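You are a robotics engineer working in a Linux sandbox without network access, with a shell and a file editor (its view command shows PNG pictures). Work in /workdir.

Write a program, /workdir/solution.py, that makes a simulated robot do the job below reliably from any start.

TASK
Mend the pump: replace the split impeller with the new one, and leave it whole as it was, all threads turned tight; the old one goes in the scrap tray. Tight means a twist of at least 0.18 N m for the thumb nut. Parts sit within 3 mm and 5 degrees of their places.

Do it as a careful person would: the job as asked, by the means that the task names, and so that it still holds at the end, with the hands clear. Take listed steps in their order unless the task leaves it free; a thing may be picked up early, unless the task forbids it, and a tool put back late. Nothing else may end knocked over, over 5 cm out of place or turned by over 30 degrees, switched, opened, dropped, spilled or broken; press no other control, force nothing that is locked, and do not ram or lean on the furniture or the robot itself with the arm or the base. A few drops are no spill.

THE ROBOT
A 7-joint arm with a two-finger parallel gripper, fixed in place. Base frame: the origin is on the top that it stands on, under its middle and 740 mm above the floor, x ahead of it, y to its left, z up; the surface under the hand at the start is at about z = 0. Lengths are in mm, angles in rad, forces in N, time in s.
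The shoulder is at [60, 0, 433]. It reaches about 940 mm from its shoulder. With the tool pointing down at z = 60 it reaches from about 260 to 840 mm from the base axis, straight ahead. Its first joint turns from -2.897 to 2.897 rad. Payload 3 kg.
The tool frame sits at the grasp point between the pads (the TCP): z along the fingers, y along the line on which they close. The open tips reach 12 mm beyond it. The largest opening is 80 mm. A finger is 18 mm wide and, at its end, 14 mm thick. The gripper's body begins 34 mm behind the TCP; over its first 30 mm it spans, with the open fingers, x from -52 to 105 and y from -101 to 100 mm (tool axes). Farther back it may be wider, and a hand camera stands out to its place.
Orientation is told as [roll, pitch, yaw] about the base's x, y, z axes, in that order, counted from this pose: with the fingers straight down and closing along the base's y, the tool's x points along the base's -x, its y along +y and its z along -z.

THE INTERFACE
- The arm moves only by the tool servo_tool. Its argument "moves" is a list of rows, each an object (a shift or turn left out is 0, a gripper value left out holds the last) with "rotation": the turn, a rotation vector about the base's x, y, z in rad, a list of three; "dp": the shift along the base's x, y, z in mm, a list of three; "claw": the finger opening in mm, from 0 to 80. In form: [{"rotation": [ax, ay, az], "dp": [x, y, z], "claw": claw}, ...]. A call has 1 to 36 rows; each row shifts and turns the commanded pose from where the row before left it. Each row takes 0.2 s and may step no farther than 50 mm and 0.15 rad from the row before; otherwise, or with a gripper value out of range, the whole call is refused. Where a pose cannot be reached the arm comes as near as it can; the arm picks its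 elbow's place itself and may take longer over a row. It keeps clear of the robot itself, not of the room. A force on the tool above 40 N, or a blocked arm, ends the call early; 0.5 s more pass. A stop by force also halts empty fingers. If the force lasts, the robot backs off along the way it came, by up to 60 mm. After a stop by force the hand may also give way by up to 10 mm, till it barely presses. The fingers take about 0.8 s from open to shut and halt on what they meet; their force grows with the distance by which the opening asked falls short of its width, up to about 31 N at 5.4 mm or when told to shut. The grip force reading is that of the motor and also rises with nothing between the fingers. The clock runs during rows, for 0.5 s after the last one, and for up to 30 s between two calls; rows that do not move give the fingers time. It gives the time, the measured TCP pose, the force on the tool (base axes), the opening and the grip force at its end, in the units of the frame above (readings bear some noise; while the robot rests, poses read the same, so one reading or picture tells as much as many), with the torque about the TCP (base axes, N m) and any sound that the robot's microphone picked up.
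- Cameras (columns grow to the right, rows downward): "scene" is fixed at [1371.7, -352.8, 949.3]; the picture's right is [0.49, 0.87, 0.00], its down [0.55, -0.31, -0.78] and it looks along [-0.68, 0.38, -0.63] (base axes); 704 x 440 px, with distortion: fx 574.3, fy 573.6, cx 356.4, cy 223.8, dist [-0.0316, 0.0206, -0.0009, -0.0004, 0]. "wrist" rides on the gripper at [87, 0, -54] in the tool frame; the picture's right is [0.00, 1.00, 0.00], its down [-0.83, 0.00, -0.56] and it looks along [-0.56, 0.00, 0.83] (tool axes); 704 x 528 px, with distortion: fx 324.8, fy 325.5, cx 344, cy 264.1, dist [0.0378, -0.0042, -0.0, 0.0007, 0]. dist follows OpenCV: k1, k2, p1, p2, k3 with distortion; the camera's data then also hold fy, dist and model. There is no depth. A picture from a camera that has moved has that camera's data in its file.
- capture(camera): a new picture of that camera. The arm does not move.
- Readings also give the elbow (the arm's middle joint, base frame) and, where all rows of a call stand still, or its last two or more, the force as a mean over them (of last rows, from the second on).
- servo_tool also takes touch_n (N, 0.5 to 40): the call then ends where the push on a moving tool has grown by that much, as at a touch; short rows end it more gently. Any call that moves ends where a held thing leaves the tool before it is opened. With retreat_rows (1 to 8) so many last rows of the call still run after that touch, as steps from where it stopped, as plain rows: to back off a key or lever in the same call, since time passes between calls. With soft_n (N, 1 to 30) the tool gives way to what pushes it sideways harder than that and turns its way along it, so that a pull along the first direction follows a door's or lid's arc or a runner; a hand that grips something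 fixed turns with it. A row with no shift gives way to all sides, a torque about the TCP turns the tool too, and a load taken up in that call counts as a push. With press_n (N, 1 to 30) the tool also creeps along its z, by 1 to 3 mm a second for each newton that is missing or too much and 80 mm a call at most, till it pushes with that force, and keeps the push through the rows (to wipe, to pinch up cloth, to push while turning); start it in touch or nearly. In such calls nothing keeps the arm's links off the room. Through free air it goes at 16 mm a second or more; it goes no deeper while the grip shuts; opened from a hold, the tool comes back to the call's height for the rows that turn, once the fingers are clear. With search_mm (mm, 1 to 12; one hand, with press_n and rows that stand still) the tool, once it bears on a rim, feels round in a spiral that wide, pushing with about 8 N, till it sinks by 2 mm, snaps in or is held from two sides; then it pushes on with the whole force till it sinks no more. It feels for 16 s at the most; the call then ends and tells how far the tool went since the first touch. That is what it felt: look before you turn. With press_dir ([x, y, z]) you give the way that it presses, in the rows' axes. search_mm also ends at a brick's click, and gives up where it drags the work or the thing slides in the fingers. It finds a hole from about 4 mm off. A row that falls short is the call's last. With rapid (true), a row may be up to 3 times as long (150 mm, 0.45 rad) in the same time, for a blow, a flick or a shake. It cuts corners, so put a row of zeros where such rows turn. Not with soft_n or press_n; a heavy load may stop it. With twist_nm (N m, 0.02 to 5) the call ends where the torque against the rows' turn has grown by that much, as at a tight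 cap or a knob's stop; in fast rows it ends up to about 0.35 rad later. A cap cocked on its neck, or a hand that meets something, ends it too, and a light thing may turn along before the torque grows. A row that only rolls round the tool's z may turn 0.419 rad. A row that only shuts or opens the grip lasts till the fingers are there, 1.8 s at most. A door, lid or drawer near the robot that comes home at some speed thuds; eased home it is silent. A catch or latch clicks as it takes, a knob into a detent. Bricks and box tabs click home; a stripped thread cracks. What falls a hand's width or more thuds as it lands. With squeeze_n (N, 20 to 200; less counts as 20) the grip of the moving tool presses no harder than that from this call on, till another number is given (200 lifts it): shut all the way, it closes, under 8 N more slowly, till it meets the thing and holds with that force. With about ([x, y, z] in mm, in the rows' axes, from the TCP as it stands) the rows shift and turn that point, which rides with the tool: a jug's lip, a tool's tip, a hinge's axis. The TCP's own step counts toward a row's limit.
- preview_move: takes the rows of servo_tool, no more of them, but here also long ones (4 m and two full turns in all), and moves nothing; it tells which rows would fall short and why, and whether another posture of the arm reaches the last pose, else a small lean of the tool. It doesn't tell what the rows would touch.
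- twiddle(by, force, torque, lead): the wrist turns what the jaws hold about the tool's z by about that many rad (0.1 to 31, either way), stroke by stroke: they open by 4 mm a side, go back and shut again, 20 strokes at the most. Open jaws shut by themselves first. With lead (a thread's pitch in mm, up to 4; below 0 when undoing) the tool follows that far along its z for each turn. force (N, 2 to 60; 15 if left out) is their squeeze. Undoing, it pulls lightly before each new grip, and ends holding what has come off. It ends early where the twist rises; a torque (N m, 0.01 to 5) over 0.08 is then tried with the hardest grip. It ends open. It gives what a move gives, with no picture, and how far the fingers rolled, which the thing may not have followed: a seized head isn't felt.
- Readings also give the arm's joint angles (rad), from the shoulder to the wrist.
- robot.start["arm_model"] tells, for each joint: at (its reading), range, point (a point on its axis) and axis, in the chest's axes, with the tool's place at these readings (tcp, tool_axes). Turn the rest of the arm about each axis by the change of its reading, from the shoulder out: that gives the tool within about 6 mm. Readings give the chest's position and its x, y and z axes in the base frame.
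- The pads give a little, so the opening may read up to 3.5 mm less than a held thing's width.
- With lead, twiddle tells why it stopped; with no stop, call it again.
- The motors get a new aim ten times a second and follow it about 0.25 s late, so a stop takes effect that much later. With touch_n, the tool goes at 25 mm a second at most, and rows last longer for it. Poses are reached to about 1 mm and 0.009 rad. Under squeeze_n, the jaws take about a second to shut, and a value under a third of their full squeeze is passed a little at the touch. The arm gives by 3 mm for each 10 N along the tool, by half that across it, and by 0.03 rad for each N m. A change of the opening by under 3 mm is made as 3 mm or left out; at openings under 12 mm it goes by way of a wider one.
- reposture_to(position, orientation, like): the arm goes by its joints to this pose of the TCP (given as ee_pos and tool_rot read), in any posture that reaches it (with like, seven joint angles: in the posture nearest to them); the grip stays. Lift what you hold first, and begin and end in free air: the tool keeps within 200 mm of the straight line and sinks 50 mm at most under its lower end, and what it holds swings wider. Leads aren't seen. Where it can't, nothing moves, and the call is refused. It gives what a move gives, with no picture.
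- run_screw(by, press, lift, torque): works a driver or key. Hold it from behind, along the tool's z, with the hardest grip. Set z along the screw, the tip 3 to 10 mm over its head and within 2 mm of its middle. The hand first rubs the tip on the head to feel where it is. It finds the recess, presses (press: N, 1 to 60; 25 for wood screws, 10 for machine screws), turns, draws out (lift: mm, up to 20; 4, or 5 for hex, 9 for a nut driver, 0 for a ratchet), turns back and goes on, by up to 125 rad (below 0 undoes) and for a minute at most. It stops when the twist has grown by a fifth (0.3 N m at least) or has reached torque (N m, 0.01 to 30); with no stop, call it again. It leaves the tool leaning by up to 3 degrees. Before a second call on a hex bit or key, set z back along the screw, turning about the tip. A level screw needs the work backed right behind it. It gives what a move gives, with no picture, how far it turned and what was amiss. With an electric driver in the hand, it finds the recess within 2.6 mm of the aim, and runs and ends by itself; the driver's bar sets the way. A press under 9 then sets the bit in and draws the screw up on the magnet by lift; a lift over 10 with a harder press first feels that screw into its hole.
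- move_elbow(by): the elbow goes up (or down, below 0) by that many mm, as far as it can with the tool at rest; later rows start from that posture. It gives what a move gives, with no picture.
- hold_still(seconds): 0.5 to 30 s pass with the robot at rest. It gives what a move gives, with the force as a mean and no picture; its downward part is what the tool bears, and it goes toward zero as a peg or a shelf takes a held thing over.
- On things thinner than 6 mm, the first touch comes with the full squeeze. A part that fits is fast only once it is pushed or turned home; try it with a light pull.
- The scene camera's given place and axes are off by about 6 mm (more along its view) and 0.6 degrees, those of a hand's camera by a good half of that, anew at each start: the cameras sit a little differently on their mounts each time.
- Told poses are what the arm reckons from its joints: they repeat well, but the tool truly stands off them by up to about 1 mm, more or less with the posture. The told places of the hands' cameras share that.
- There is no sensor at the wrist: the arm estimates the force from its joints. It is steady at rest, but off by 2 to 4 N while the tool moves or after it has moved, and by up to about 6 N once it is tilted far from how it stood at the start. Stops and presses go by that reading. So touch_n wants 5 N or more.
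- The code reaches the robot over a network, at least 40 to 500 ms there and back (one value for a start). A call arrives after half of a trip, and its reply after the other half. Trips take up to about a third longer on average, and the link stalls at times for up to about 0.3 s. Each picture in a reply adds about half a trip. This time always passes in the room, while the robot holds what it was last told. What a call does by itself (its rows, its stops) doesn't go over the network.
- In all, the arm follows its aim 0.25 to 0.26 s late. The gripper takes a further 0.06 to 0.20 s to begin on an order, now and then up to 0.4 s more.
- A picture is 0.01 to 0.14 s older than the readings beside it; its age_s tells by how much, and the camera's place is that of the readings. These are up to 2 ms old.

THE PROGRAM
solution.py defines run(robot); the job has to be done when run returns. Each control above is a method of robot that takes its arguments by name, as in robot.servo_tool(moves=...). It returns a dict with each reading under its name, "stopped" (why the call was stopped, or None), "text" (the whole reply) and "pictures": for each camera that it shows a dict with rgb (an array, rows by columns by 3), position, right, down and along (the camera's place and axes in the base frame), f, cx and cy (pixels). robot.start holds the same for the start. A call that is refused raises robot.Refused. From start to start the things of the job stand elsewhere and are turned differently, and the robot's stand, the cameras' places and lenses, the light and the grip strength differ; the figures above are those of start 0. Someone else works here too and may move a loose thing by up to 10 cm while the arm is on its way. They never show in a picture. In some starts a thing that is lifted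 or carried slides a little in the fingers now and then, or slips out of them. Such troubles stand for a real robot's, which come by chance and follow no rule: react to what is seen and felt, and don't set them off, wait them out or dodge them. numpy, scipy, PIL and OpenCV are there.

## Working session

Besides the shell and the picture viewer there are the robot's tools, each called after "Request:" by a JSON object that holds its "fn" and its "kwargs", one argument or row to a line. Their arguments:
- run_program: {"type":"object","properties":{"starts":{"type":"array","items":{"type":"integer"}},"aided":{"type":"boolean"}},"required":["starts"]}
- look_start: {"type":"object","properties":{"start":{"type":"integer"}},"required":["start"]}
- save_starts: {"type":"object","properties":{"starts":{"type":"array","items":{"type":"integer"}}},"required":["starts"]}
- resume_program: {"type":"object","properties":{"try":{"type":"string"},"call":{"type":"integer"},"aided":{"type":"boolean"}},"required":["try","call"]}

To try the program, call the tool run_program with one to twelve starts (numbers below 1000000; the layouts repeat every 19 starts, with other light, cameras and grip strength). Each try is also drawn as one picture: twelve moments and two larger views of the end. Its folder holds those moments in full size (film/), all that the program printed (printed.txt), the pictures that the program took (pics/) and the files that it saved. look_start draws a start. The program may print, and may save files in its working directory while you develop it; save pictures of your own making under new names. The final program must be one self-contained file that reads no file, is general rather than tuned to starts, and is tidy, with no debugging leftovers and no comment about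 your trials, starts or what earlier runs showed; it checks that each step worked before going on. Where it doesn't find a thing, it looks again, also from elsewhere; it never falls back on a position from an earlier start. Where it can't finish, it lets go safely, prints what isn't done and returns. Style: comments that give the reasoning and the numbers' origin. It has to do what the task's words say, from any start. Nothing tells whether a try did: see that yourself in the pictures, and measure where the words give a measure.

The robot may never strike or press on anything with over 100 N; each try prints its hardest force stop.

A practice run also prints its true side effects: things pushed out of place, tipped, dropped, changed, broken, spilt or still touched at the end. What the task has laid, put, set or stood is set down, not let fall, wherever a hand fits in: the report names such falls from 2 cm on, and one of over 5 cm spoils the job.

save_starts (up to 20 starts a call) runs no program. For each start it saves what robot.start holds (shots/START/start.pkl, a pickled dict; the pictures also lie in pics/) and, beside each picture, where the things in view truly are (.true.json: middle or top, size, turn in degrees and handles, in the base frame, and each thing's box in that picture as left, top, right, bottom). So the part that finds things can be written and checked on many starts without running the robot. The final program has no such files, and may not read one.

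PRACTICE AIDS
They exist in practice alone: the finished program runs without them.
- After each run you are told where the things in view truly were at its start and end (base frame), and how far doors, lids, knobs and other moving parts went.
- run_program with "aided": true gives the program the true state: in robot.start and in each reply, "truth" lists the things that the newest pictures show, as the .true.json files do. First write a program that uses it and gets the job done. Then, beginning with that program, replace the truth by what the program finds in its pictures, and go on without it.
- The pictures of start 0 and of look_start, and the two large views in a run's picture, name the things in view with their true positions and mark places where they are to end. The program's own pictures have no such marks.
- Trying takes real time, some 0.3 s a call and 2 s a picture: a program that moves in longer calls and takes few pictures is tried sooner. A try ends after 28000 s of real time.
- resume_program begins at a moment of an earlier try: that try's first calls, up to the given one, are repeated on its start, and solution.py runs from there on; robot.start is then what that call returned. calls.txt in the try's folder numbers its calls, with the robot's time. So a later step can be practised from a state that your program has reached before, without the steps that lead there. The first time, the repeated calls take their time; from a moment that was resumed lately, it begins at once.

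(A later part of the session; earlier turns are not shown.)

```bash
cd /workdir && cmp solution.py final_v9.py && sed -n 1,470p solution.py
```

```text
"""Mend the drain pump: swap its split impeller for the new one.

The steps are those of the leaflet. Both thumb nuts are unscrewed; they, the cover and the chamber are set aside;
the split impeller goes into the scrap tray and the new one onto the shaft; then all is put back and turned tight.

Everything is found in the hand camera's pictures: a thing's colour suggests where it is, and a model of its edges
is then fitted there. Each part is looked at again just before it is taken, in the hand, and after it is let go.
A step that fails raises Trouble; the part is then looked for, whichever way up it lies, and the step is repeated.
"""

from collections import namedtuple
from itertools import islice, product

import cv2
import numpy as np
from scipy import ndimage
from scipy.spatial.transform import Rotation

# --------------------------------------------------------------------------
# Poses are 4 x 4 matrices; lengths are in mm and angles in rad.
# --------------------------------------------------------------------------

DEG = np.pi / 180
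FINGERS_DOWN = np.diag([-1.0, 1.0, -1.0, 1.0])  # the tool at roll = pitch = yaw = 0


def pose(position=(0, 0, 0), turn=(0, 0, 0)):
    """The pose with this origin and this rotation vector."""
    T = np.eye(4)
    T[:3, :3] = cv2.Rodrigues(np.array(turn, float))[0]
    T[:3, 3] = position
    return T


def upright(x=0.0, y=0.0, z=0.0, yaw=0.0):
    return pose((x, y, z), (0, 0, yaw))


def inverse(T):
    return np.linalg.inv(T)


def apply(T, points):
    return np.asarray(points, float) @ T[:3, :3].T + T[:3, 3]


def turn_of(T):
    return Rotation.from_matrix(T[:3, :3]).as_rotvec()


def yaw_of(T):
    return np.arctan2(T[1, 0], T[0, 0])


def tilt_of(T):
    return np.arccos(np.clip(T[2, 2], -1, 1))


def lean_of(tool):
    """How far the fingers point away from straight down."""
    return tilt_of(tool @ FINGERS_DOWN)


def levelled(T):
    return upright(*T[:3, 3], yaw_of(T))


def wrap(angle, period=2 * np.pi):
    return (angle + period / 2) % period - period / 2


def shifted(T, shift):
    """T moved along the base's axes."""
    return pose(shift) @ T


def raised(T, by):
    return shifted(T, (0, 0, by))


def backed(tool, by):
    """The tool drawn back along its fingers."""
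    return tool @ upright(z=-by)


def gap(A, B):
    """The distance between two poses' origins on the table's plane."""
    return np.hypot(*(A[:2, 3] - B[:2, 3]))


def angle_between(A, B):
    return np.linalg.norm(turn_of(A @ inverse(B)))


# --------------------------------------------------------------------------
# Shapes: every part is a few cylinders and boxes, plus lines on its faces.
# --------------------------------------------------------------------------

def circle(radius, z, x=0.0, y=0.0):
    """Points about 1.5 mm apart on a level circle, and their tangents."""
    a = np.linspace(0, 2 * np.pi, int(np.clip(4.1 * radius, 12, 100)), endpoint=False)
    c, s = np.cos(a), np.sin(a)
    return np.c_[x + radius * c, y + radius * s, z + 0 * a], np.c_[-s, c, 0 * a]


def line(a, b):
    """Points about 1.5 mm apart on a line (40 at most), and their tangents."""
    a, b = np.array(a, float), np.array(b, float)
    length = np.linalg.norm(b - a)
    n = int(np.clip(length / 1.53, 1, 40))
    t = (np.arange(n) + 0.5) / n
    return a + np.outer(t, b - a), np.tile((b - a) / length, (n, 1))


def outline(corners, z):
    """The sides of a level polygon."""
    return [line((*a, z), (*b, z)) for a, b in zip(corners, corners[1:] + corners[:1])]


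class Solid:
    """A box or a cylinder round its own z. `edges` names those that show in pictures:
    t(op), b(ottom), s(ides)."""

    def __init__(self, round_, frame, half, edges, colour):
        self.round, self.frame, self.half = round_, frame, np.array(half, float)
        self.edges, self.colour, self.back = edges, colour, inverse(frame)

    def curves(self, eye):
        """Its edges as seen from `eye`: (points, tangents) in the part's frame."""
        a, b, h = self.half
        ends = [z for key, z in (('t', h), ('b', -h)) if key in self.edges]
        if self.round:
            found = [circle(a, z) for z in ends]
            x, y, _ = apply(self.back, eye)
            spread = np.arccos(min(1.0, a / max(np.hypot(x, y), 1e-6)))
            posts = [(a * np.cos(t), a * np.sin(t)) for t in np.arctan2(y, x) + np.array([-spread, spread])]
        else:
            posts = [(a, b), (-a, b), (-a, -b), (a, -b)]
            found = [side for z in ends for side in outline(posts, z)]
        if 's' in self.edges:
            found += [line((*post, -h), (*post, h)) for post in posts]
        return [(apply(self.frame, P), D @ self.frame[:3, :3].T) for P, D in found]

    def corners(self):
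        """Points whose hull is the solid."""
        a = np.arange(16) * np.pi / 8
        ring = np.c_[np.cos(a), np.sin(a)] if self.round else [(1, 1), (-1, 1), (-1, -1), (1, -1)]
        return apply(self.frame, np.array([(x, y, z) for x, y in ring for z in (-1, 1)]) * self.half)

    def hides(self, eye, points):
        """Which points lie behind or inside it. It is shrunk a little, so as not to hide its own edges."""
        o, d = apply(self.back, eye), (points - eye) @ self.back[:3, :3].T + 1e-9
        half = self.half - 0.15
        t1, t2 = (-half - o) / d, (half - o) / d
        enter, leave = np.minimum(t1, t2), np.maximum(t1, t2)
        if self.round:
            a, b = (d[:, :2] ** 2).sum(1), d[:, :2] @ o[:2]
            root = np.sqrt(np.maximum(b * b - a * (o[:2] @ o[:2] - half[0] ** 2), 0))
            enter[:, 0], leave[:, 0] = (-b - root) / a, (-b + root) / a
        return np.maximum(enter.max(1), 0) < np.minimum(leave.min(1), 1)

    def distance(self, points):
        """Signed distance of points in the part's frame from its surface."""
        q = np.abs(points @ self.back[:3, :3].T + self.back[:3, 3])
        if self.round:
            q[..., 0], q[..., 1] = np.hypot(q[..., 0], q[..., 1]), -1e6
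        q -= self.half
        return np.linalg.norm(np.maximum(q, 0), axis=-1) + np.minimum(q.max(-1), 0)

    def skin(self, step):
        """Points about `step` apart on its surface, its edges included."""
        grid = np.stack(np.meshgrid(*[np.linspace(-1, 1, int(np.ceil(2 * h / step)) + 1) for h in self.half]), -1)
        P = grid.reshape(-1, 3)
        P = P[np.abs(P).max(1) > 0.999]
        if self.round:  # draw each square of the grid in to a circle
            P[:, :2] *= (np.abs(P[:, :2]).max(1) / np.maximum(np.hypot(P[:, 0], P[:, 1]), 1e-9))[:, None]
        return apply(self.frame, P * self.half)


def cylinder(radius, z0, z1, at=np.eye(4), edges='tbs', colour=None):
    return Solid(True, at @ upright(z=(z0 + z1) / 2), (radius, radius, (z1 - z0) / 2), edges, colour)


def box(low, high, at=np.eye(4), edges='tbs', colour=None):
    low, high = np.array(low, float), np.array(high, float)
    return Solid(False, at @ pose((low + high) / 2), (high - low) / 2, edges, colour)


class Shape:
    def __init__(self, solids, marks=()):
        self.solids, self.marks = list(solids), list(marks)

    def at(self, T):
        return Shape([Solid(s.round, T @ s.frame, s.half, s.edges, s.colour) for s in self.solids],
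                     [(apply(T, P), D @ T[:3, :3].T) for P, D in self.marks])

    def __add__(self, other):
        return Shape(self.solids + other.solids, self.marks + other.marks)

    def curves(self, eye):
        found = self.marks + [c for s in self.solids if s.edges for c in s.curves(eye)]
        return np.vstack([P for P, _ in found]), np.vstack([D for _, D in found])

    def corners(self):
        return np.vstack([s.corners() for s in self.solids])

    def hides(self, eye, points):
        hidden = np.zeros(len(points), bool)
        for s in self.solids:
            hidden |= s.hides(eye, points)
        return hidden

    def distance(self, points):
        return np.min([s.distance(points) for s in self.solids], axis=0)

    def skin(self, step):
        return np.vstack([s.skin(step) for s in self.solids])


NOTHING = Shape([])


# --------------------------------------------------------------------------
# The things of the job. Sizes were measured on the parts in the hand camera.
# Each stands on z = 0 of its own frame; the pump's x points out of its outlet.
# --------------------------------------------------------------------------

# Colours are told against the table's, so that the light's colour and strength drop out:
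# log(red / green), log(blue / green), log brightness; then how far hue and brightness stray in shade.
WOOD = (0.0, 0.0, 0.0, 0.11, 0.85)
RED = (0.8, 0.2, -0.7, 0.3, 1.2)
BLUE = (-0.41, 0.45, -0.65, 0.17, 0.9)
PALE = (-0.14, 0.27, -0.2, 0.11, 0.9)
GREY = (-0.18, 0.31, -0.45, 0.14, 0.85)
DARK = (-0.19, 0.34, -0.9, 0.12, 0.6)
CREAM = (-0.12, 0.17, -0.15, 0.08, 0.95)
BROWN = (0.078, -0.02, -0.95, 0.07, 1.1)  # only its redness tells it from wood in shade

STUDS = [upright(yaw=a) @ upright(40) for a in (45 * DEG, 225 * DEG)]
STUD_TIP = 114.5
PITCH = 1.0  # of the studs' right-hand thread
LEAD = PITCH / (2 * np.pi)  # a nut's travel for each rad
THREAD = 6.0  # a nut comes free of the thread so far above its seat


def ears(height, colour):
    """The two bored ears by which the chamber and the cover sit on the studs."""
    return Shape([cylinder(9, 0, height, stud, colour=colour) for stud in STUDS]
                 + [box((-14, -4, 0), (-8.5, 4, height), stud, edges='') for stud in STUDS],
                 [circle(4.5, height, *stud[:2, 3]) for stud in STUDS])


def impeller(colour):
    return Shape([cylinder(18, 0, 3.1, edges='tb', colour=colour), cylinder(7, 1, 21.3, edges='s', colour=colour),
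                  cylinder(6.3, 20, 22, edges='t')]
                 + [box((5, -1, 3.1), (18, 1, 13.4), upright(yaw=k * 60 * DEG)) for k in range(6)], [circle(3.3, 0)])


ARROW = [(44.9, -9.3), (63.2, -9.3), (63.2, -15.2), (76.5, -6.1), (63.2, 3.0), (63.2, -2.9), (44.9, -2.9)]
MOTOR = Shape(
    [box((-80, -55, 0), (80, 55, 9), edges='t', colour=BLUE),
     box((-37, -31, 8), (37, 31, 25), edges=''), box((-36, -25, 8), (34, 25, 63), edges=''),
     cylinder(32, 63, 70, edges='t'), cylinder(12.7, 70, 73, edges=''), cylinder(3, 73, 86.4, edges='t')]
    + [solid for stud in STUDS for solid in (cylinder(9, 63, 70.6, stud, edges='t'),
                                             cylinder(2.95, 70, 113, stud, edges='s'),
                                             cylinder(2, 110, STUD_TIP, stud, edges='t'))],
    [circle(3.35, 11.7, x, y) for x in (-70, 70) for y in (-45, 45)]  # the plate's screws
    + [circle(22.2, 70.5), circle(24.6, 70.5)] + outline(ARROW, 9.1))  # the sealing ring, the arrow

OUTLET = pose((0, 0, 13.3), (0, 90 * DEG, 0))
CHAMBER = ears(26, GREY) + Shape(
    [cylinder(26, 0, 26, colour=GREY), cylinder(9.1, 20, 44.6, OUTLET, edges='s', colour=GREY),
     cylinder(9.7, 44.6, 49.4, OUTLET)], [circle(11.9, 26)])
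COVER = ears(6, CREAM) + Shape(
    [cylinder(26, 0, 6, colour=CREAM), cylinder(13.1, 2, 17, edges='s', colour=CREAM),
     cylinder(13.85, 17, 19, edges='t'), cylinder(12.7, 17, 21, edges='t')], [circle(10, 21)])
NUT = Shape([cylinder(8.6, 0, 3.5, edges='tb'), cylinder(6.95, 1, 22, edges='s', colour=RED),
             cylinder(13.1, 21.2, 31.8, colour=RED)])
WHOLE_PUMP = (MOTOR + CHAMBER.at(upright(z=70)) + COVER.at(upright(z=96))
              + NUT.at(STUDS[0] @ upright(z=102)) + NUT.at(STUDS[1] @ upright(z=102)))

TRAY = Shape([box((-60, -45, 0), (60, 45, 4), edges='', colour=DARK)]
             + [box(low, high, upright(yaw=a), edges='', colour=DARK) for a in (0, np.pi)
                for low, high in (((-58, 45, 0), (58, 49.5, 29.5)), ((60, -43, 0), (64.5, 43, 29.5)))],
             [line(*apply(upright(yaw=a), ends)) for a in (0, np.pi)  # the rim, without its round corners
              for ends in ([(-52, 50, 30), (52, 50, 30)], [(65, -37, 30), (65, 37, 30)])])
TRAY_FLOOR = 4.0

# The leaflet is an A3 card that leans back on a foot; its frame is at the middle of its lower edge.
LEAFLET_CARD = pose((0, 0, 1.5), (62 * DEG, 0, 0))
LEAFLET = Shape([box((-210, 0, -3), (210, 299, 0), LEAFLET_CARD, edges='t', colour=PALE),
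                 box((-210, 5, 0), (210, 193, 3), edges='')])

# The robot's own plate overhangs the table; on it stand a post and the arm, which keeps clear of itself.
STAND = Shape([box((-215, -135, 0), (155, 225, 105)), cylinder(35, 105, 700, upright(-160, 165))])
ARM_FOOT = Shape([cylinder(95, 105, 520, upright(50))])


def fingers(opening, spare=0.0):
    """The two fingers in the tool's frame, `spare` larger than they are."""
    y = opening / 2
    return Shape([box(np.subtract(low, spare), np.add(high, spare), upright(yaw=a), edges='') for a in (0, np.pi)
                  for low, high in (((-9.5, y + 1, -11), (9.5, y + 15, 12)), ((-11, y + 4, -40), (11, y + 31, -11)))])


# The rest of the hand, in the tool's frame: body, flange, camera, the box opposite the camera, and the last joint.
PALM = Shape([box((-32, -102, -104), (32, 102, -35)), box((-44, -95, -150), (44, 95, -104)),
              box((30, -22, -88), (118, 22, -38)), box((-53, -20, -80), (-30, 20, -38)), cylinder(55, -295, -150)])


# --------------------------------------------------------------------------
# Seeing
# --------------------------------------------------------------------------

TONE = np.float32([[1, -1, 0], [0, -1, 1], [1 / 3] * 3]).T  # from the logs of red, green and blue to a colour


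class View:
    """A picture with its camera's pose and lens. `hand` is what of the robot shows in it."""

    def __init__(self, picture, hand=NOTHING, mount=np.eye(4), wood=None):
        axes = np.array([picture[key] for key in ('right', 'down', 'along')]).T
        self.camera = pose(picture['position'], Rotation.from_matrix(axes).as_rotvec()) @ mount
        self.lens = np.array([[picture['f'], 0, picture['cx']], [0, picture['fy'], picture['cy']], [0, 0, 1]])
        self.distortion = np.array(picture['dist'], float)
        rgb = picture['rgb'].astype(np.float32)
        self.size = np.array(rgb.shape[1::-1])
        self.image = cv2.GaussianBlur(rgb, (0, 0), 0.6)  # just enough to calm the grain
        self.hand, self.open = hand, ~self.silhouette(hand)
        smooth = cv2.GaussianBlur(rgb, (0, 0), 1.0)
        self.logs, self.burnt = np.log(smooth + 4), smooth > 248
        self.wood, self.likenesses = self.table_tone(wood), {}

    @property
    def eye(self):
        return self.camera[:3, 3]

    def table_tone(self, known):
        """The table is the yellowest large area within reach: start there and move to the nearest mode."""
        v, u = np.mgrid[0:self.size[1]:6, 0:self.size[0]:6].reshape(2, -1)
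        near = np.linalg.norm(self.onto(np.c_[u, v], 0), axis=1) < 1000
        tones = self.logs[v, u][near & self.open[v, u] & ~self.burnt[v, u].any(1)] @ TONE
        mode = known
        if known is None:
            mode = np.median(tones[tones[:, 1] <= np.percentile(tones[:, 1], 25)], axis=0)
        for _ in range(4):
            alike = np.linalg.norm((tones - mode)[:, :2], axis=1) < 0.06
            if alike.sum() > 200:
                mode = np.median(tones[alike], axis=0)
        return mode.astype(np.float32)

    def project(self, points, camera=None):
        q = apply(inverse(self.camera if camera is None else camera), points)
        x, y = (q[..., k] / np.maximum(q[..., 2], 1e-3) for k in (0, 1))
        k1, k2, p1, p2, k3 = self.distortion
        r = np.minimum(x * x + y * y, 3)  # the lens's polynomial holds only within the picture
        gain = 1 + r * (k1 + r * (k2 + r * k3)) + 2 * (p1 * y + p2 * x).clip(-0.1, 0.1)
        return np.stack([x * gain + p2 * r, y * gain + p1 * r], -1) * self.lens.diagonal()[:2] + self.lens[:2, 2]

    def onto(self, pixels, z):
        """Where the rays of these pixels meet the level plane at height z."""
        flat = cv2.undistortPoints(np.array(pixels, float).reshape(-1, 1, 2), self.lens, self.distortion)[:, 0]
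        rays = np.c_[flat, np.ones(len(flat))] @ self.camera[:3, :3].T
        return self.eye + rays * ((z - self.eye[2]) / np.minimum(rays[:, 2:], -1e-3))

    def sample(self, image, points):
        """The image's values at these places; NaN for those out of view or behind the hand."""
        uv = self.project(points)
        u, v = np.moveaxis(np.rint(uv.clip(0, self.size - 1)).astype(int), -1, 0)
        return np.where(((uv >= 0) & (uv <= self.size - 1)).all(-1) & self.open[v, u], image[v, u], np.nan)

    def silhouette(self, shape, rim=0):
        mask = np.zeros(self.size[::-1], np.uint8)
        for solid in shape.solids:
            corners = self.project(solid.corners()).clip(-5000, 5000)
            cv2.fillConvexPoly(mask, cv2.convexHull(np.rint(corners * 8).astype(np.int32)), 1, shift=3)
        return (cv2.dilate(mask, np.ones((2 * rim + 1, 2 * rim + 1))) if rim else mask) > 0

    def likeness(self, colour):
        """From 0 to 1, how near each pixel is to this colour. A burnt-out
        channel may really be up to a quarter brighter, if that suits the colour."""
        if colour not in self.likenesses:
            tone = self.wood + np.float32(colour[:3])
            levels = self.logs - np.float32([tone[0], 0, tone[1]])  # all three alike where the hue is right
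            logs = self.logs + self.burnt * np.minimum(levels.max(2, keepdims=True) - levels, 0.22)
            off = np.square((logs @ TONE - tone) / np.float32(colour[3:4] + colour[3:]))
            self.likenesses[colour] = np.exp(-np.square(off.sum(2)))
        return self.likenesses[colour]

    def edges_near(self, pixels, normals, reach):
        """For each pixel: how far along its normal the likeliest edge within `reach` lies, and its contrast."""
        steps = np.arange(-reach - 1, reach + 1.01, 0.5)
        profile = 0
        for side in (-1, 0, 1):  # averaged over three lines side by side
            at = (pixels + side * normals[:, ::-1] * (-1, 1))[:, None] + steps[:, None] * normals[:, None]
            profile = profile + cv2.remap(self.image, at.astype(np.float32), None, cv2.INTER_LINEAR) / 3
        slope = np.linalg.norm(profile[:, 2:] - profile[:, :-2], axis=2)
        before, here, after, steps = slope[:, :-2], slope[:, 1:-1], slope[:, 2:], steps[2:-2]
        merit = (here >= before) * (here >= after) * np.sqrt(here) * np.exp(-(steps / reach) ** 2)
        best = np.arange(len(pixels)), merit.argmax(1)
        a, b, c = before[best], here[best], after[best]
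        return steps[best[1]] + 0.25 * (a - c) / np.minimum(a - 2 * b + c, -1e-6), b * (merit[best] > 0)

    def match_edges(self, shape, others, reach):
        """The shape's visible edge points, with their normals in the picture, their offsets to the
        picture's edges, and a weight from 0 (grain) to 1 (a clear edge)."""
        points, tangents = shape.curves(self.eye)
        pixels = self.project(points)
        along = self.project(points + 0.1 * tangents) - pixels
        length = np.linalg.norm(along, axis=1)
        keep = ((pixels > 5) & (pixels < self.size - 6)).all(1) & (length > 0.3 * np.median(length))
        keep[keep] = ~(shape + others + self.hand).hides(self.eye, points[keep])
        if not keep.any():
            return np.zeros((0, 3)), np.zeros((0, 2)), np.zeros(0), np.zeros(0)
        normals = along[keep, ::-1] * (1, -1) / length[keep, None]
        offsets, contrast = self.edges_near(pixels[keep], normals, reach)
        return points[keep], normals, offsets, np.clip((contrast - 2.5) / 6, 0, 1)


def best_first(rated):
    """Sorts tuples that begin with a rating."""
    return sorted(rated, key=lambda item: -item[0])


def fit(shape, guess, spread, views, others=NOTHING, reaches=(8, 5, 3, 2, 1.5), axes=None, mount_spread=None):
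    """Move a shape from `guess` till its edges lie on the pictures' edges.

    `spread` is how far off the guess may be: three shifts and three turns, along the base's axes or those
    of the pose `axes`. `reaches` is how many pixels each round looks for edges. With `mount_spread` the
    camera's seat on the hand is fitted as well. Returns the pose, the share of its edges that were
    found, and the seat's error."""
    axes = pose(guess[:3, 3]) if axes is None else axes
    sigma = np.r_[spread, [] if mount_spread is None else mount_spread]
    x = np.zeros(len(sigma))  # the unknowns, in units of their spreads

    def state(x):
        step = np.r_[x * sigma, np.zeros(6)]
        return axes @ pose(step[:3], step[3:6]) @ inverse(axes) @ guess, pose(step[6:9], step[9:12])

    cameras = [view.camera for view in views]
    for reach in reaches:
        (T, mount), slopes, offsets, weights = state(x), [], [], []
        nearby = [state(x + 1e-3 * unit) for unit in np.eye(len(x))]
        for view, camera in zip(views, cameras):
            view.camera = camera @ mount
            points, normals, offset, weight = view.match_edges(shape.at(T), others, reach)
            own, pixels = apply(inverse(T), points), view.project(points)
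            slopes.append(np.stack([((view.project(apply(U, own), camera @ m) - pixels) * normals).sum(1) / 1e-3
                                    for U, m in nearby], 1))
            offsets.append(offset)
            weights.append(weight)
            view.camera = camera
        J, offsets, weights = np.vstack(slopes), np.concatenate(offsets), np.concatenate(weights)
        step = np.zeros(len(x))
        for _ in range(6):  # reweighted least squares: edges of other things get little say
            w = weights / (1 + (3 * (J @ step - offsets) / reach) ** 2) ** 2
            step = np.linalg.solve((J.T * w) @ J + np.eye(len(x)), (J.T * w) @ offsets - x)
        x += step
    T, mount = state(x)
    found = (weights * (np.abs(J @ step - offsets) < 0.9)).sum() / max(len(weights), 40)
    return T, found, mount


def colour_match(shape, views, others=NOTHING):
    """From 0 to 1, how well the visible faces have the shape's colours; each colour counts alike."""
    scores = []
    for colour in {solid.colour for solid in shape.solids} - {None}:
        points = Shape([solid for solid in shape.solids if solid.colour == colour]).skin(6)
        values = np.array([view.sample(view.likeness(colour), points) for view in views])
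        values[np.array([(shape + others).hides(view.eye, points) for view in views])] = np.nan
```

```bash
cd /workdir && sed -n 470,900p solution.py
```

```text
        values[np.array([(shape + others).hides(view.eye, points) for view in views])] = np.nan
        scores.append(np.nansum(values) / max(np.isfinite(values).sum(), 5))
    return np.prod(scores) ** (1 / len(scores))


def pump_guesses(views):
    """Poses at which the whole pump may stand, best first: wherever two red spots are as far apart as
    its two knobs. The leaflet shows such spots too, so each guess is rated by the pump's colours."""
    guesses = []
    for view in views:
        _, _, stats, centres = cv2.connectedComponentsWithStats((view.likeness(RED) > 0.5).astype(np.uint8))
        spots = view.onto(centres, 124)[:, :2]  # the height of the red of a seated nut
        area = stats[:, 4] * (np.linalg.norm(view.onto(centres, 124) - view.eye, axis=1) / view.lens[0, 0]) ** 2
        spots = spots[(area > 150) & (area < 1500) & (np.linalg.norm(spots, axis=1) < 1000)]  # a nut: 400 to 700 mm^2
        for a in spots:
            for b in spots:
                if abs(np.linalg.norm(a - b) - 80) < 16:
                    guesses.append(upright(*(a + b) / 2, yaw=np.arctan2(*(a - b)[::-1]) - 45 * DEG))
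    return best_first((colour_match(WHOLE_PUMP.at(T), views), T) for T in guesses)


# A plan of the table in square cells, as far as the arm reaches.
CELL = 5.0
PLAN = np.stack(np.meshgrid(*2 * [np.arange(-950, 951, CELL)], 0.0), -1)[:, :, 0]


def footprint(points):
    """The cells of PLAN that lie under these points."""
    cells = np.zeros(PLAN.shape[:2], bool)
    cells[tuple(np.rint((points[:, 1::-1] - PLAN[0, 0, :2]) / CELL).astype(int).clip(0, len(PLAN) - 1).T)] = True
    return cells


def looks_of(colour, points, views, known):
    """Per view, how near each place looks to the colour; NaN where it is out of sight or behind a known thing."""
    return np.array([view.sample(np.where(view.silhouette(known, 3), np.nan, view.likeness(colour)), points)
                     for view in views])


def bare_table(views):
    """The cells of PLAN that show wood from at least one side, and the whole top, which is their hull."""
    patches, _ = ndimage.label(ndimage.binary_opening((looks_of(WOOD, PLAN, views, NOTHING) > 0.5).any(0)))
    bare = patches == 1 + np.bincount(patches.ravel(), minlength=2)[1:].argmax()
    top = np.zeros(bare.shape, np.uint8)
    if bare.any():
        cv2.fillConvexPoly(top, cv2.convexHull(cv2.findNonZero(bare.astype(np.uint8))), 1)
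    return bare, ndimage.binary_erosion(top, iterations=3)


def clutter(views, known):
    """Points on whatever else stands on the table. Each cell that never shows wood is built up as long as no
    view sees the table through it, and one shows something that is not known (or none can see it at all)."""
    def is_filled(points):
        looks = looks_of(WOOD, points, views, known)
        return (looks <= 0.5).any(0) & ~(looks > 0.5).any(0)

    standing, points = ndimage.binary_opening(is_filled(PLAN), np.ones((3, 3))), []
    for z in np.arange(15.0, 300, 15):
        below = standing.copy()
        level = PLAN[below] + (0, 0, z)
        standing[below] = is_filled(level) | np.isnan(looks_of(WOOD, level, views, NOTHING)).all(0)
        points.append(PLAN[below & ~ndimage.binary_erosion(standing, border_value=1)] + (0, 0, z))
    return np.vstack(points)


def find_leaflet(views, bare, top):
    """The leaflet's pose, or None. Its lower edge has bare table before it and none behind it;
    its whole outline then has wood just outside and none just inside."""
    x, y = np.meshgrid(*2 * [np.arange(-43, 44) * CELL])
    guesses = []
    for yaw in np.arange(0, 360, 3) * DEG:
        u, v = np.abs(x * np.cos(yaw) + y * np.sin(yaw)), y * np.cos(yaw) - x * np.sin(yaw)
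        strips = (bare, (u < 210) & (abs(v + 9) < 7)), (top & ~bare, (u < 210) & (abs(v - 13) < 11))
        score = sum(cv2.filter2D(np.float32(cells), -1, strip / strip.sum()) for cells, strip in strips)
        guesses.append((score.max(), upright(*PLAN[np.unravel_index(score.argmax(), score.shape)], yaw)))
    rims = [np.vstack([P[::4] for P, _ in outline([(-u, -v), (u, -v), (u, 299 + v), (-u, 299 + v)], 0)])
            for u, v in ((213, 3), (207, -3))]
    for _, T in best_first(guesses)[:10]:
        for steps in ((12, 3, 0.015), (3, 1.5, 0.004)):
            near = [T @ upright(u, v, 0, yaw) for u, v, yaw in np.mgrid[-8:9, -4:5, -3:4].reshape(3, -1).T * steps]
            outside, inside = (looks_of(WOOD, np.array([apply(U @ LEAFLET_CARD, rim) for U in near]), views, NOTHING)
                               for rim in rims)
            T = near[np.nansum(outside - 2 * inside, axis=(0, 2)).argmax()]
        T, found, _ = fit(LEAFLET, T, (3, 3, 1, 0.01, 0.01, 0.01), views, reaches=(6, 6, 4, 3, 2))
        if found > 0.5 and colour_match(LEAFLET.at(T), views) > 0.4:
            return T
    return None


def slide_over(view, shape, evidence):
    """Slide the shape's outline over a picture of evidence for it. Returns how well it fills
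    the best place near by (inside less around, up to 1), and by how many pixels it has to move."""
    inside = view.silhouette(shape).astype(np.uint8)
    u, v, w, h = cv2.boundingRect(inside)
    if w * h < 30:
        return 0.0, np.zeros(2)
    rim, play = 2 + (w + h) // 20, (w + h) // 5
    inside = np.pad(inside[v:v + h, u:u + w], rim)
    around = cv2.dilate(inside, np.ones((2 * rim + 1, 2 * rim + 1))) - inside
    window = cv2.warpAffine(evidence, np.float32([[1, 0, rim + play - u], [0, 1, rim + play - v]]),
                            (w + 2 * (rim + play), h + 2 * (rim + play)), flags=cv2.INTER_NEAREST, borderValue=np.nan)
    pattern = np.float32(inside / inside.sum() - around / around.sum())
    _, score, _, at = cv2.minMaxLoc(cv2.matchTemplate(np.nan_to_num(window, nan=0.4), pattern, cv2.TM_CCORR))
    return score, np.subtract(at, play)


def meet(views, pixels, z, spread):
    """The point that these pixels show, if it lies within about `spread` of height z."""
    at, above = (np.array([view.onto(pixel, z + up)[0] for view, pixel in zip(views, pixels)]) for up in (0, 1))
    slope = above - at
    apart, spreading = at - at.mean(0), slope - slope.mean(0)
    rise = -(apart * spreading).sum() / ((spreading ** 2).sum() + (2 / spread) ** 2)  # a ray is good to 2 mm
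    return (at + rise * slope).mean(0)


def try_outline(thing, T, spread, evidence):
    """Shift a pose to where its outline best fills the pictures of evidence, one for each view: (score, pose)."""
    shape, middle = thing.shape.at(T), apply(T, thing.middle)
    scores, moves = zip(*(slide_over(view, shape, picture) for view, picture in evidence.items()))
    pixels = [view.project(middle) + move for view, move in zip(evidence, moves)]
    return np.mean(scores), shifted(T, meet(list(evidence), pixels, middle[2], spread) - middle)


def refine_outline(thing, guess, spread, evidence):
    """Turn a guess about its middle by ever smaller steps, as long as its outline gains."""
    for step in np.array([10, 10, 5, 5]) * DEG:
        for turn in np.vstack([np.eye(3), -np.eye(3)]) * step:
            T = guess[1] @ pose(thing.middle, turn) @ pose(-thing.middle)
            guess = best_first([guess, try_outline(thing, T, spread, evidence)])[0]
    return guess


def outline_guesses(thing, lies, spread, area, views, known, blind):
    """Where in `area` a thing may be, if it lies about as in one of `lies`: (score, pose), best first.

    Its colour speaks for it; so, if less, does all that is neither wood nor a `known` thing; and what
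    `blind` covers tells nothing. Blobs of its size are picked on the plan, and tried with its outline
    in the views that show them best."""
    evidence = {}
    for view in views:
        strange = (1 - view.likeness(WOOD)) * ~view.silhouette(known, 3)
        evidence[view] = np.maximum(view.likeness(thing.colour), 0.7 * strange)
        evidence[view][view.silhouette(blind, 3) | ~view.open] = np.nan
    level = PLAN + (0, 0, apply(lies[0], thing.middle)[2])
    looks = np.array([view.sample(evidence[view], level) for view in views])
    plan = np.nansum(looks, axis=0) / np.maximum(np.isfinite(looks).sum(0), 1)
    blobs = np.subtract(*(ndimage.gaussian_filter(plan, share * thing.radius / CELL) for share in (0.5, 1.1)))
    peaks = np.argwhere((blobs == ndimage.maximum_filter(blobs, 7)) & (blobs > 0.06) & area)
    guesses = []
    for cell in sorted(map(tuple, peaks), key=lambda cell: -blobs[cell])[:6]:
        square = level[cell] + np.mgrid[-1:2, -1:2, :1].reshape(3, -1).T * thing.radius
        shown = {view: np.isfinite(view.sample(evidence[view], square)).sum() for view in views}
        ranked = sorted(views, key=lambda view: (-shown[view], np.linalg.norm(view.eye - level[cell])))
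        best = {view: evidence[view] for view in ranked[:3] if shown[view] >= shown[ranked[0]] - 2}
        here = best_first(try_outline(thing, shifted(lie, PLAN[cell]), spread, best) for lie in lies)[:6]
        if here[0][0] > 0.2 and colour_match(thing.shape.at(here[0][1]), views, known) > 0.08:
            flat = np.sin(tilt_of(lies[0])) < 0.01
            guesses += here if flat else [refine_outline(thing, guess, spread, best) for guess in here[:4]]
    return best_first(guess for guess in guesses if guess[0] > 0.2)


# --------------------------------------------------------------------------
# Moving
# --------------------------------------------------------------------------

class Trouble(Exception):
    """A step did not go as it should."""


class DeadEnd(Trouble):
    """And there is no use in trying it again."""


SHOULDER = np.array([60.0, 0.0, 433.0])
# The hand's twist is its yaw against the direction in which the arm points. The last joint
# lets it go from -2.08 to 3.65 rad; 0.3 is kept free at each end for the elbow's wandering.
TWIST_MIDDLE, TWIST_SPAN = 0.785, 2.56
NEAR, FAR = 330.0, 720.0  # between these radii from the shoulder the hand can point down at any height used
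HIGH = 380.0  # at this height of the TCP the hand clears everything, the 265 mm tall leaflet too
LOW = 180.0  # and at this one, a load clears the pump
CRAMPED = -6.0  # the least clearance() that is taken where there is no better
STILL = {'dp': [0, 0, 0]}


def stance(tool):
    """A tool pose as (radius, direction, height, twist, lean about x, lean about y).
    Going evenly from one twist to another never leads through the last joint's stop."""
    x, y, _ = tool[:3, 3] - SHOULDER
    lean = np.cross((0, 0, 1), -tool[:3, 2]) / np.sinc(lean_of(tool) / np.pi)
    direction = np.arctan2(y, x)
    twist = yaw_of(pose(turn=-lean) @ tool @ FINGERS_DOWN) - direction
    return np.array([np.hypot(x, y), direction, tool[2, 3], wrap(twist - TWIST_MIDDLE) + TWIST_MIDDLE, *lean[:2]])


def twist_of(tool):
    return stance(tool)[3]


def bearing(place):
    """The radius and direction of a place, seen from the shoulder."""
    return stance(pose(place) @ FINGERS_DOWN)[:2]


def tool_at(radius, direction, height, twist, lean_x=0.0, lean_y=0.0):
    at = SHOULDER[0] + radius * np.cos(direction), radius * np.sin(direction), height
    return pose(at, (lean_x, lean_y, 0)) @ upright(yaw=direction + twist) @ FINGERS_DOWN


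def wrist_of(tool):
    """The wrist's middle: by the arm's model, 207 mm behind the TCP and 88 mm in toward the robot."""
    along = tool[:3, 2]
    outward = np.cross(along, np.cross((0, 0, 1), tool[:3, 3] - SHOULDER))
    return tool[:3, 3] - 207 * along - 88 * outward / np.linalg.norm(outward)


def within_reach(tool):
    """The arm's two long links hold the wrist from 212 to 719 mm off the shoulder.
    Leaning by more than 55 degrees would bring the wrist down on the table."""
    return (lean_of(tool) < 55 * DEG and 200 < np.linalg.norm(wrist_of(tool) - SHOULDER) < 708
            and abs(twist_of(tool) - TWIST_MIDDLE) < TWIST_SPAN)


def kept_out(tool):
    """The pose, moved outward if need be till its wrist is 216 mm off the shoulder. To come nearer,
    the arm would swing its elbow far to one side, and from there it may not find its way on."""
    x, y, z = wrist_of(tool) - SHOULDER
    lack = np.sqrt(max(216 ** 2 - z ** 2, 0)) - np.hypot(x, y)
    return shifted(tool, np.array([x, y, 0]) * max(lack, 0) / np.hypot(x, y))


def rows_along(poses, stride=40.0, turn=0.14):
    """servo_tool's rows through these poses: at most `stride` mm and `turn` rad each."""
    rows = []
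    for a, b in zip(poses, poses[1:]):
        shift, rotation = b[:3, 3] - a[:3, 3], turn_of(b @ inverse(a))
        n = max(1, int(np.ceil(max(np.linalg.norm(shift) / stride, np.linalg.norm(rotation) / turn))))
        rows += [{'dp': list(shift / n), 'rotation': list(rotation / n)}] * n
    return rows


def between(A, B):
    """Poses on the way from A to B, about one row apart. The way is straight, so that it stays over
    the table, but where it would come nearer to the shoulder than NEAR, it bends round."""
    a, b = stance(A), stance(B)
    length = np.linalg.norm([b[0] - a[0], (b[1] - a[1]) * max(a[0], b[0]), b[2] - a[2]])
    turn = abs(b[1] + b[3] - a[1] - a[3]) + np.linalg.norm(b[4:] - a[4:])
    n = max(1, int(np.ceil(max(length / 38, turn / 0.135))))
    way = np.linspace(a, b, n + 1)[1:]
    x, y, _ = (np.linspace(A[:3, 3], B[:3, 3], n + 1)[1:] - SHOULDER).T
    way[:, 0] = np.maximum(np.hypot(x, y), np.minimum(way[:, 0], NEAR))
    if abs(b[1] - a[1]) < 2.6:  # else the straight line passes close by the robot, or behind it
        way[:, 1] = np.arctan2(y, x)
    return [kept_out(tool_at(*c)) for c in way]


def clearance(tool, opening, points, load=NOTHING):
    """How much room the hand has to these points and to the table, beyond what it should have: 1.5 mm for
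    the fingers and their load, whose places are known well, and 8 mm for the body and the wrist (3 mm to
    the table, which is known exactly). What the fingers lack counts fourfold, so that -6 still means clear."""
    near = points[np.abs(points - tool[:3, 3]).max(1) < 330]
    own = np.vstack([apply(inverse(tool), near), [0, 0, 500]])
    own = own[(np.abs(own[:, :2]).max(1) < 150) & (own[:, 2] > -330)]
    tips, wrist = fingers(opening), wrist_of(tool)
    low_tips, low_body = (apply(tool, shape.corners())[:, 2].min() for shape in (tips, PALM))
    fine = min((tips + load).distance(own).min(), low_tips, low_body - 1.5) - 1.5
    round_wrist = min(np.linalg.norm(near - wrist, axis=1).min(initial=500) - 100, wrist[2] - 65)
    return min(4 * fine, min(PALM.distance(own).min(), round_wrist) - 8)


class Arm:
    def __init__(self, robot):
        self.robot = robot
        self.read(robot.start)

    def read(self, reply):
        turn = Rotation.from_euler('xyz', reply['tool_rot']).as_rotvec()
        self.tool = pose(reply['ee_pos'], turn) @ FINGERS_DOWN
        self.opening, self.torque, self.joints = reply['grip_width'], reply['moment'][2], reply['joint angles']

    def run(self, rows, **options):
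        """Send rows, 36 a call. Returns why they were stopped, or None."""
        for k in range(0, len(rows), 36):
            try:
                reply = self.robot.servo_tool(moves=rows[k:k + 36], **options)
            except self.robot.Refused as refusal:
                raise Trouble(f'a move was refused ({refusal})')
            self.read(reply)
            if reply['stopped']:
                return reply['stopped']
        return None

    def can_reach(self, tool):
        """within_reach() is only rough for a leaning hand, so then the robot is asked."""
        if lean_of(tool) < 7 * DEG:
            return True
        above = raised(tool, 120)
        way = [self.tool] + between(self.tool, above)[2:-1:3] + [above, tool]
        return 'fall short' not in self.robot.preview_move(moves=rows_along(way, 1000, 3))['text']

    def follow(self, *legs, stride=40.0):
        """Go through free air along lists of poses, halting between them so that no corner is cut."""
        rows, last = [], self.tool
        for leg in filter(None, legs):
            rows += rows_along([last] + leg, stride) + [STILL]
            last = leg[-1]
        stopped = self.run(rows + [STILL])
        off = inverse(last) @ self.tool
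        if stopped or np.linalg.norm(off[:3, 3]) > 20 or np.linalg.norm(turn_of(off)) > 0.15:
            raise Trouble(f'the arm did not get where it was sent ({stopped or "out of reach"})')

    def reset_posture(self, tool):
        """Go to a pose with the fingers down, in the posture of the start: the elbow on top, the wrist under it."""
        _, direction, _, twist, _, _ = stance(tool)
        try:
            self.read(self.robot.reposture_to(position=list(tool[:3, 3]), orientation=[0, 0, wrap(direction + twist)],
                                              like=[direction, 0, 0, 2.5, 0, 1, -twist]))
        except self.robot.Refused as refusal:
            raise Trouble(f'the posture cannot be reset ({refusal})')

    def rise(self, by):
        self.follow(between(self.tool, raised(self.tool, by)))

    def trim(self, goal):
        """A short move that ends on the goal. The joints stick by up to 1 mm, so it is tried again."""
        for _ in range(3):
            self.follow([goal])
            if np.linalg.norm(self.tool[:3, 3] - goal[:3, 3]) < 0.6:
                break

    def feel(self, goal, stride=2.5, touch=12):
        """Go slowly toward the goal, and stop at a touch. The force reading wanders by 4 N while the
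        arm moves, so less than 10 N would stop it in mid-air. Returns how far it fell short along its way."""
        way = goal[:3, 3] - self.tool[:3, 3]
        self.run(rows_along([self.tool, goal], stride), touch_n=touch)
        return (goal[:3, 3] - self.tool[:3, 3]) @ way / max(np.linalg.norm(way), 1e-6)

    def sink(self, goal, **options):
        """Lower a held part's bore over a pin, till a touch. If that comes more than 4 mm early, the part rides
        on the pin's tip: then the hand feels round for the bore with a light push. Returns whether it got down."""
        if self.feel(goal, **options) < 4:
            return True
        self.run([STILL] * 5, press_n=8, search_mm=3)
        is_down = self.tool[2, 3] < goal[2, 3] + 4
        self.run([{'dp': [0, 0, 2.4]}])  # what the arm has given under that push
        return is_down

    def idle_torque(self):
        """What the torque about the vertical reads with nothing on the hand: up to 0.3 N m either way."""
        return self.robot.hold_still(seconds=2)['moment'][2]

    def grip(self, opening):
        self.run([{'claw': opening}])

    def roll(self, angle, rise=0.0, first=(), step=0.4, **options):
        """After the rows `first`, turn the hand about the vertical. A row that only rolls may turn 0.419 rad."""
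        n = max(1, int(np.ceil(abs(angle) / step)))
        stopped = self.run(list(first) + [{'rotation': [0, 0, angle / n], 'dp': [0, 0, rise / n]}] * n, **options)
        if stopped:
            raise Trouble(f'the hand was stopped in turning ({stopped})')


# --------------------------------------------------------------------------
# What is where
# --------------------------------------------------------------------------

Grasp = namedtuple('Grasp', 'pose width')  # the tool's pose in a part's frame, and the part's width there
SPARE = 17.0  # the fingers open this much wider than what they take
RADIUS = np.linalg.norm(PLAN[..., :2] - SHOULDER[:2], axis=2)  # of each cell from the shoulder


class Thing:
    """Something loose. It looks the same after a turn by `period` (0: by any angle)."""

    def __init__(self, name, shape, colour, period):
        self.name, self.shape, self.colour, self.period = name, shape, colour, period
        self.skin, self.corners = shape.skin(4), shape.corners()
        size = np.ptp(self.corners, axis=0)
        self.radius, self.middle = size[:2].mean() / 2, np.array([0, 0, size[2] / 2])
        self.pose, self.lost = None, True  # while it is lost, the pose tells where to start looking

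    def rested(self, T, place):
        """T shifted so that the thing rests on this place."""
        return shifted(T, place - np.r_[apply(T, self.middle)[:2], apply(T, self.corners)[:, 2].min()])

    def lies(self, tilt=0, floor=0.0):
        """Poses in which it rests on a floor at the origin, tilted by so many degrees in any direction."""
        flat = tilt in (0, 180)
        spins = np.arange(0, max(self.period, 1e-3), (12 if flat else 30) * DEG)
        return [self.rested(upright(yaw=yaw * DEG) @ pose(turn=(0, tilt * DEG, 0)) @ upright(yaw=spin), (0, 0, floor))
                for spin in spins for yaw in ([0] if flat else range(0, 360, 20))]


class Part(Thing):
    """A part of the pump. `seat` is its place in the pump's frame, and `entry` how far above that it comes
    off its studs or shaft. It is taken by its `head`, or by its `foot` when it lies upside down: each is
    the TCP's height on it and its width there; `ear` is that height if it can be taken by an ear as well.
    `ways` are the hand's usual yaws on it. From a tilt of up to `rocks` it rocks back onto its foot:
    that is a little less than where its centre of mass comes over its edge. (Degrees.)"""

    def __init__(self, name, shape, colour, period, seat, entry, head, foot,
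                 ear=None, ways=range(0, 360, 30), rocks=55):
        super().__init__(name, shape, colour, period)
        self.seat, self.entry, self.head, self.foot = seat, entry, head, foot
        self.ear, self.ways, self.rocks = ear, ways, rocks

    def grasps(self, ways, pitch=0.0, offsets=((0, 0),), by_ear=False):
        """Grasps from these ways, with the hand pitched to either side about the line
        between its pads, and then moved by `offsets`: to the side, and back."""
        height, width = (self.ear, 18) if by_ear else self.head
        height += 9.5 * np.sin(pitch) - 12 * (1 - np.cos(pitch))  # keeps the tips' lowest corner at its height
        if pitch >= 100 * DEG:
            height, width = self.foot[0], 18 if by_ear else self.foot[1]
        return [Grasp(centre @ upright(z=height, yaw=way * DEG) @ FINGERS_DOWN @ pose(turn=(0, side, 0))
                      @ upright(aside, 0, -back), width)
                for centre in (STUDS if by_ear else [np.eye(4)]) for way in ways
                for side in {pitch, -pitch} for aside, back in offsets]

    def end_grasps(self, back):
        """Grasps that pinch a part on its side from foot to top, with the TCP `back` short of its axis."""
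        return [Grasp(backed(pose(self.middle, (0, 0, way * DEG)) @ pose(turn=(side * DEG, 0, 0)), back),
                      2 * self.middle[2]) for way in range(0, 360, 5) for side in (90, -90)]

    def allows(self, grasp):
        """Whether the hand can shut there, with 3.5 mm of the part under its pads and clear of the rest."""
        hand, skin = fingers(grasp.width) + fingers(grasp.width + SPARE) + PALM, apply(inverse(grasp.pose), self.skin)
        return hand.distance(skin).min() > 0.2 and fingers(grasp.width - 14).distance(skin).min() < -3.5


class Bench:
    """The robot's picture of the table, and the looking and moving that keep it true."""
```

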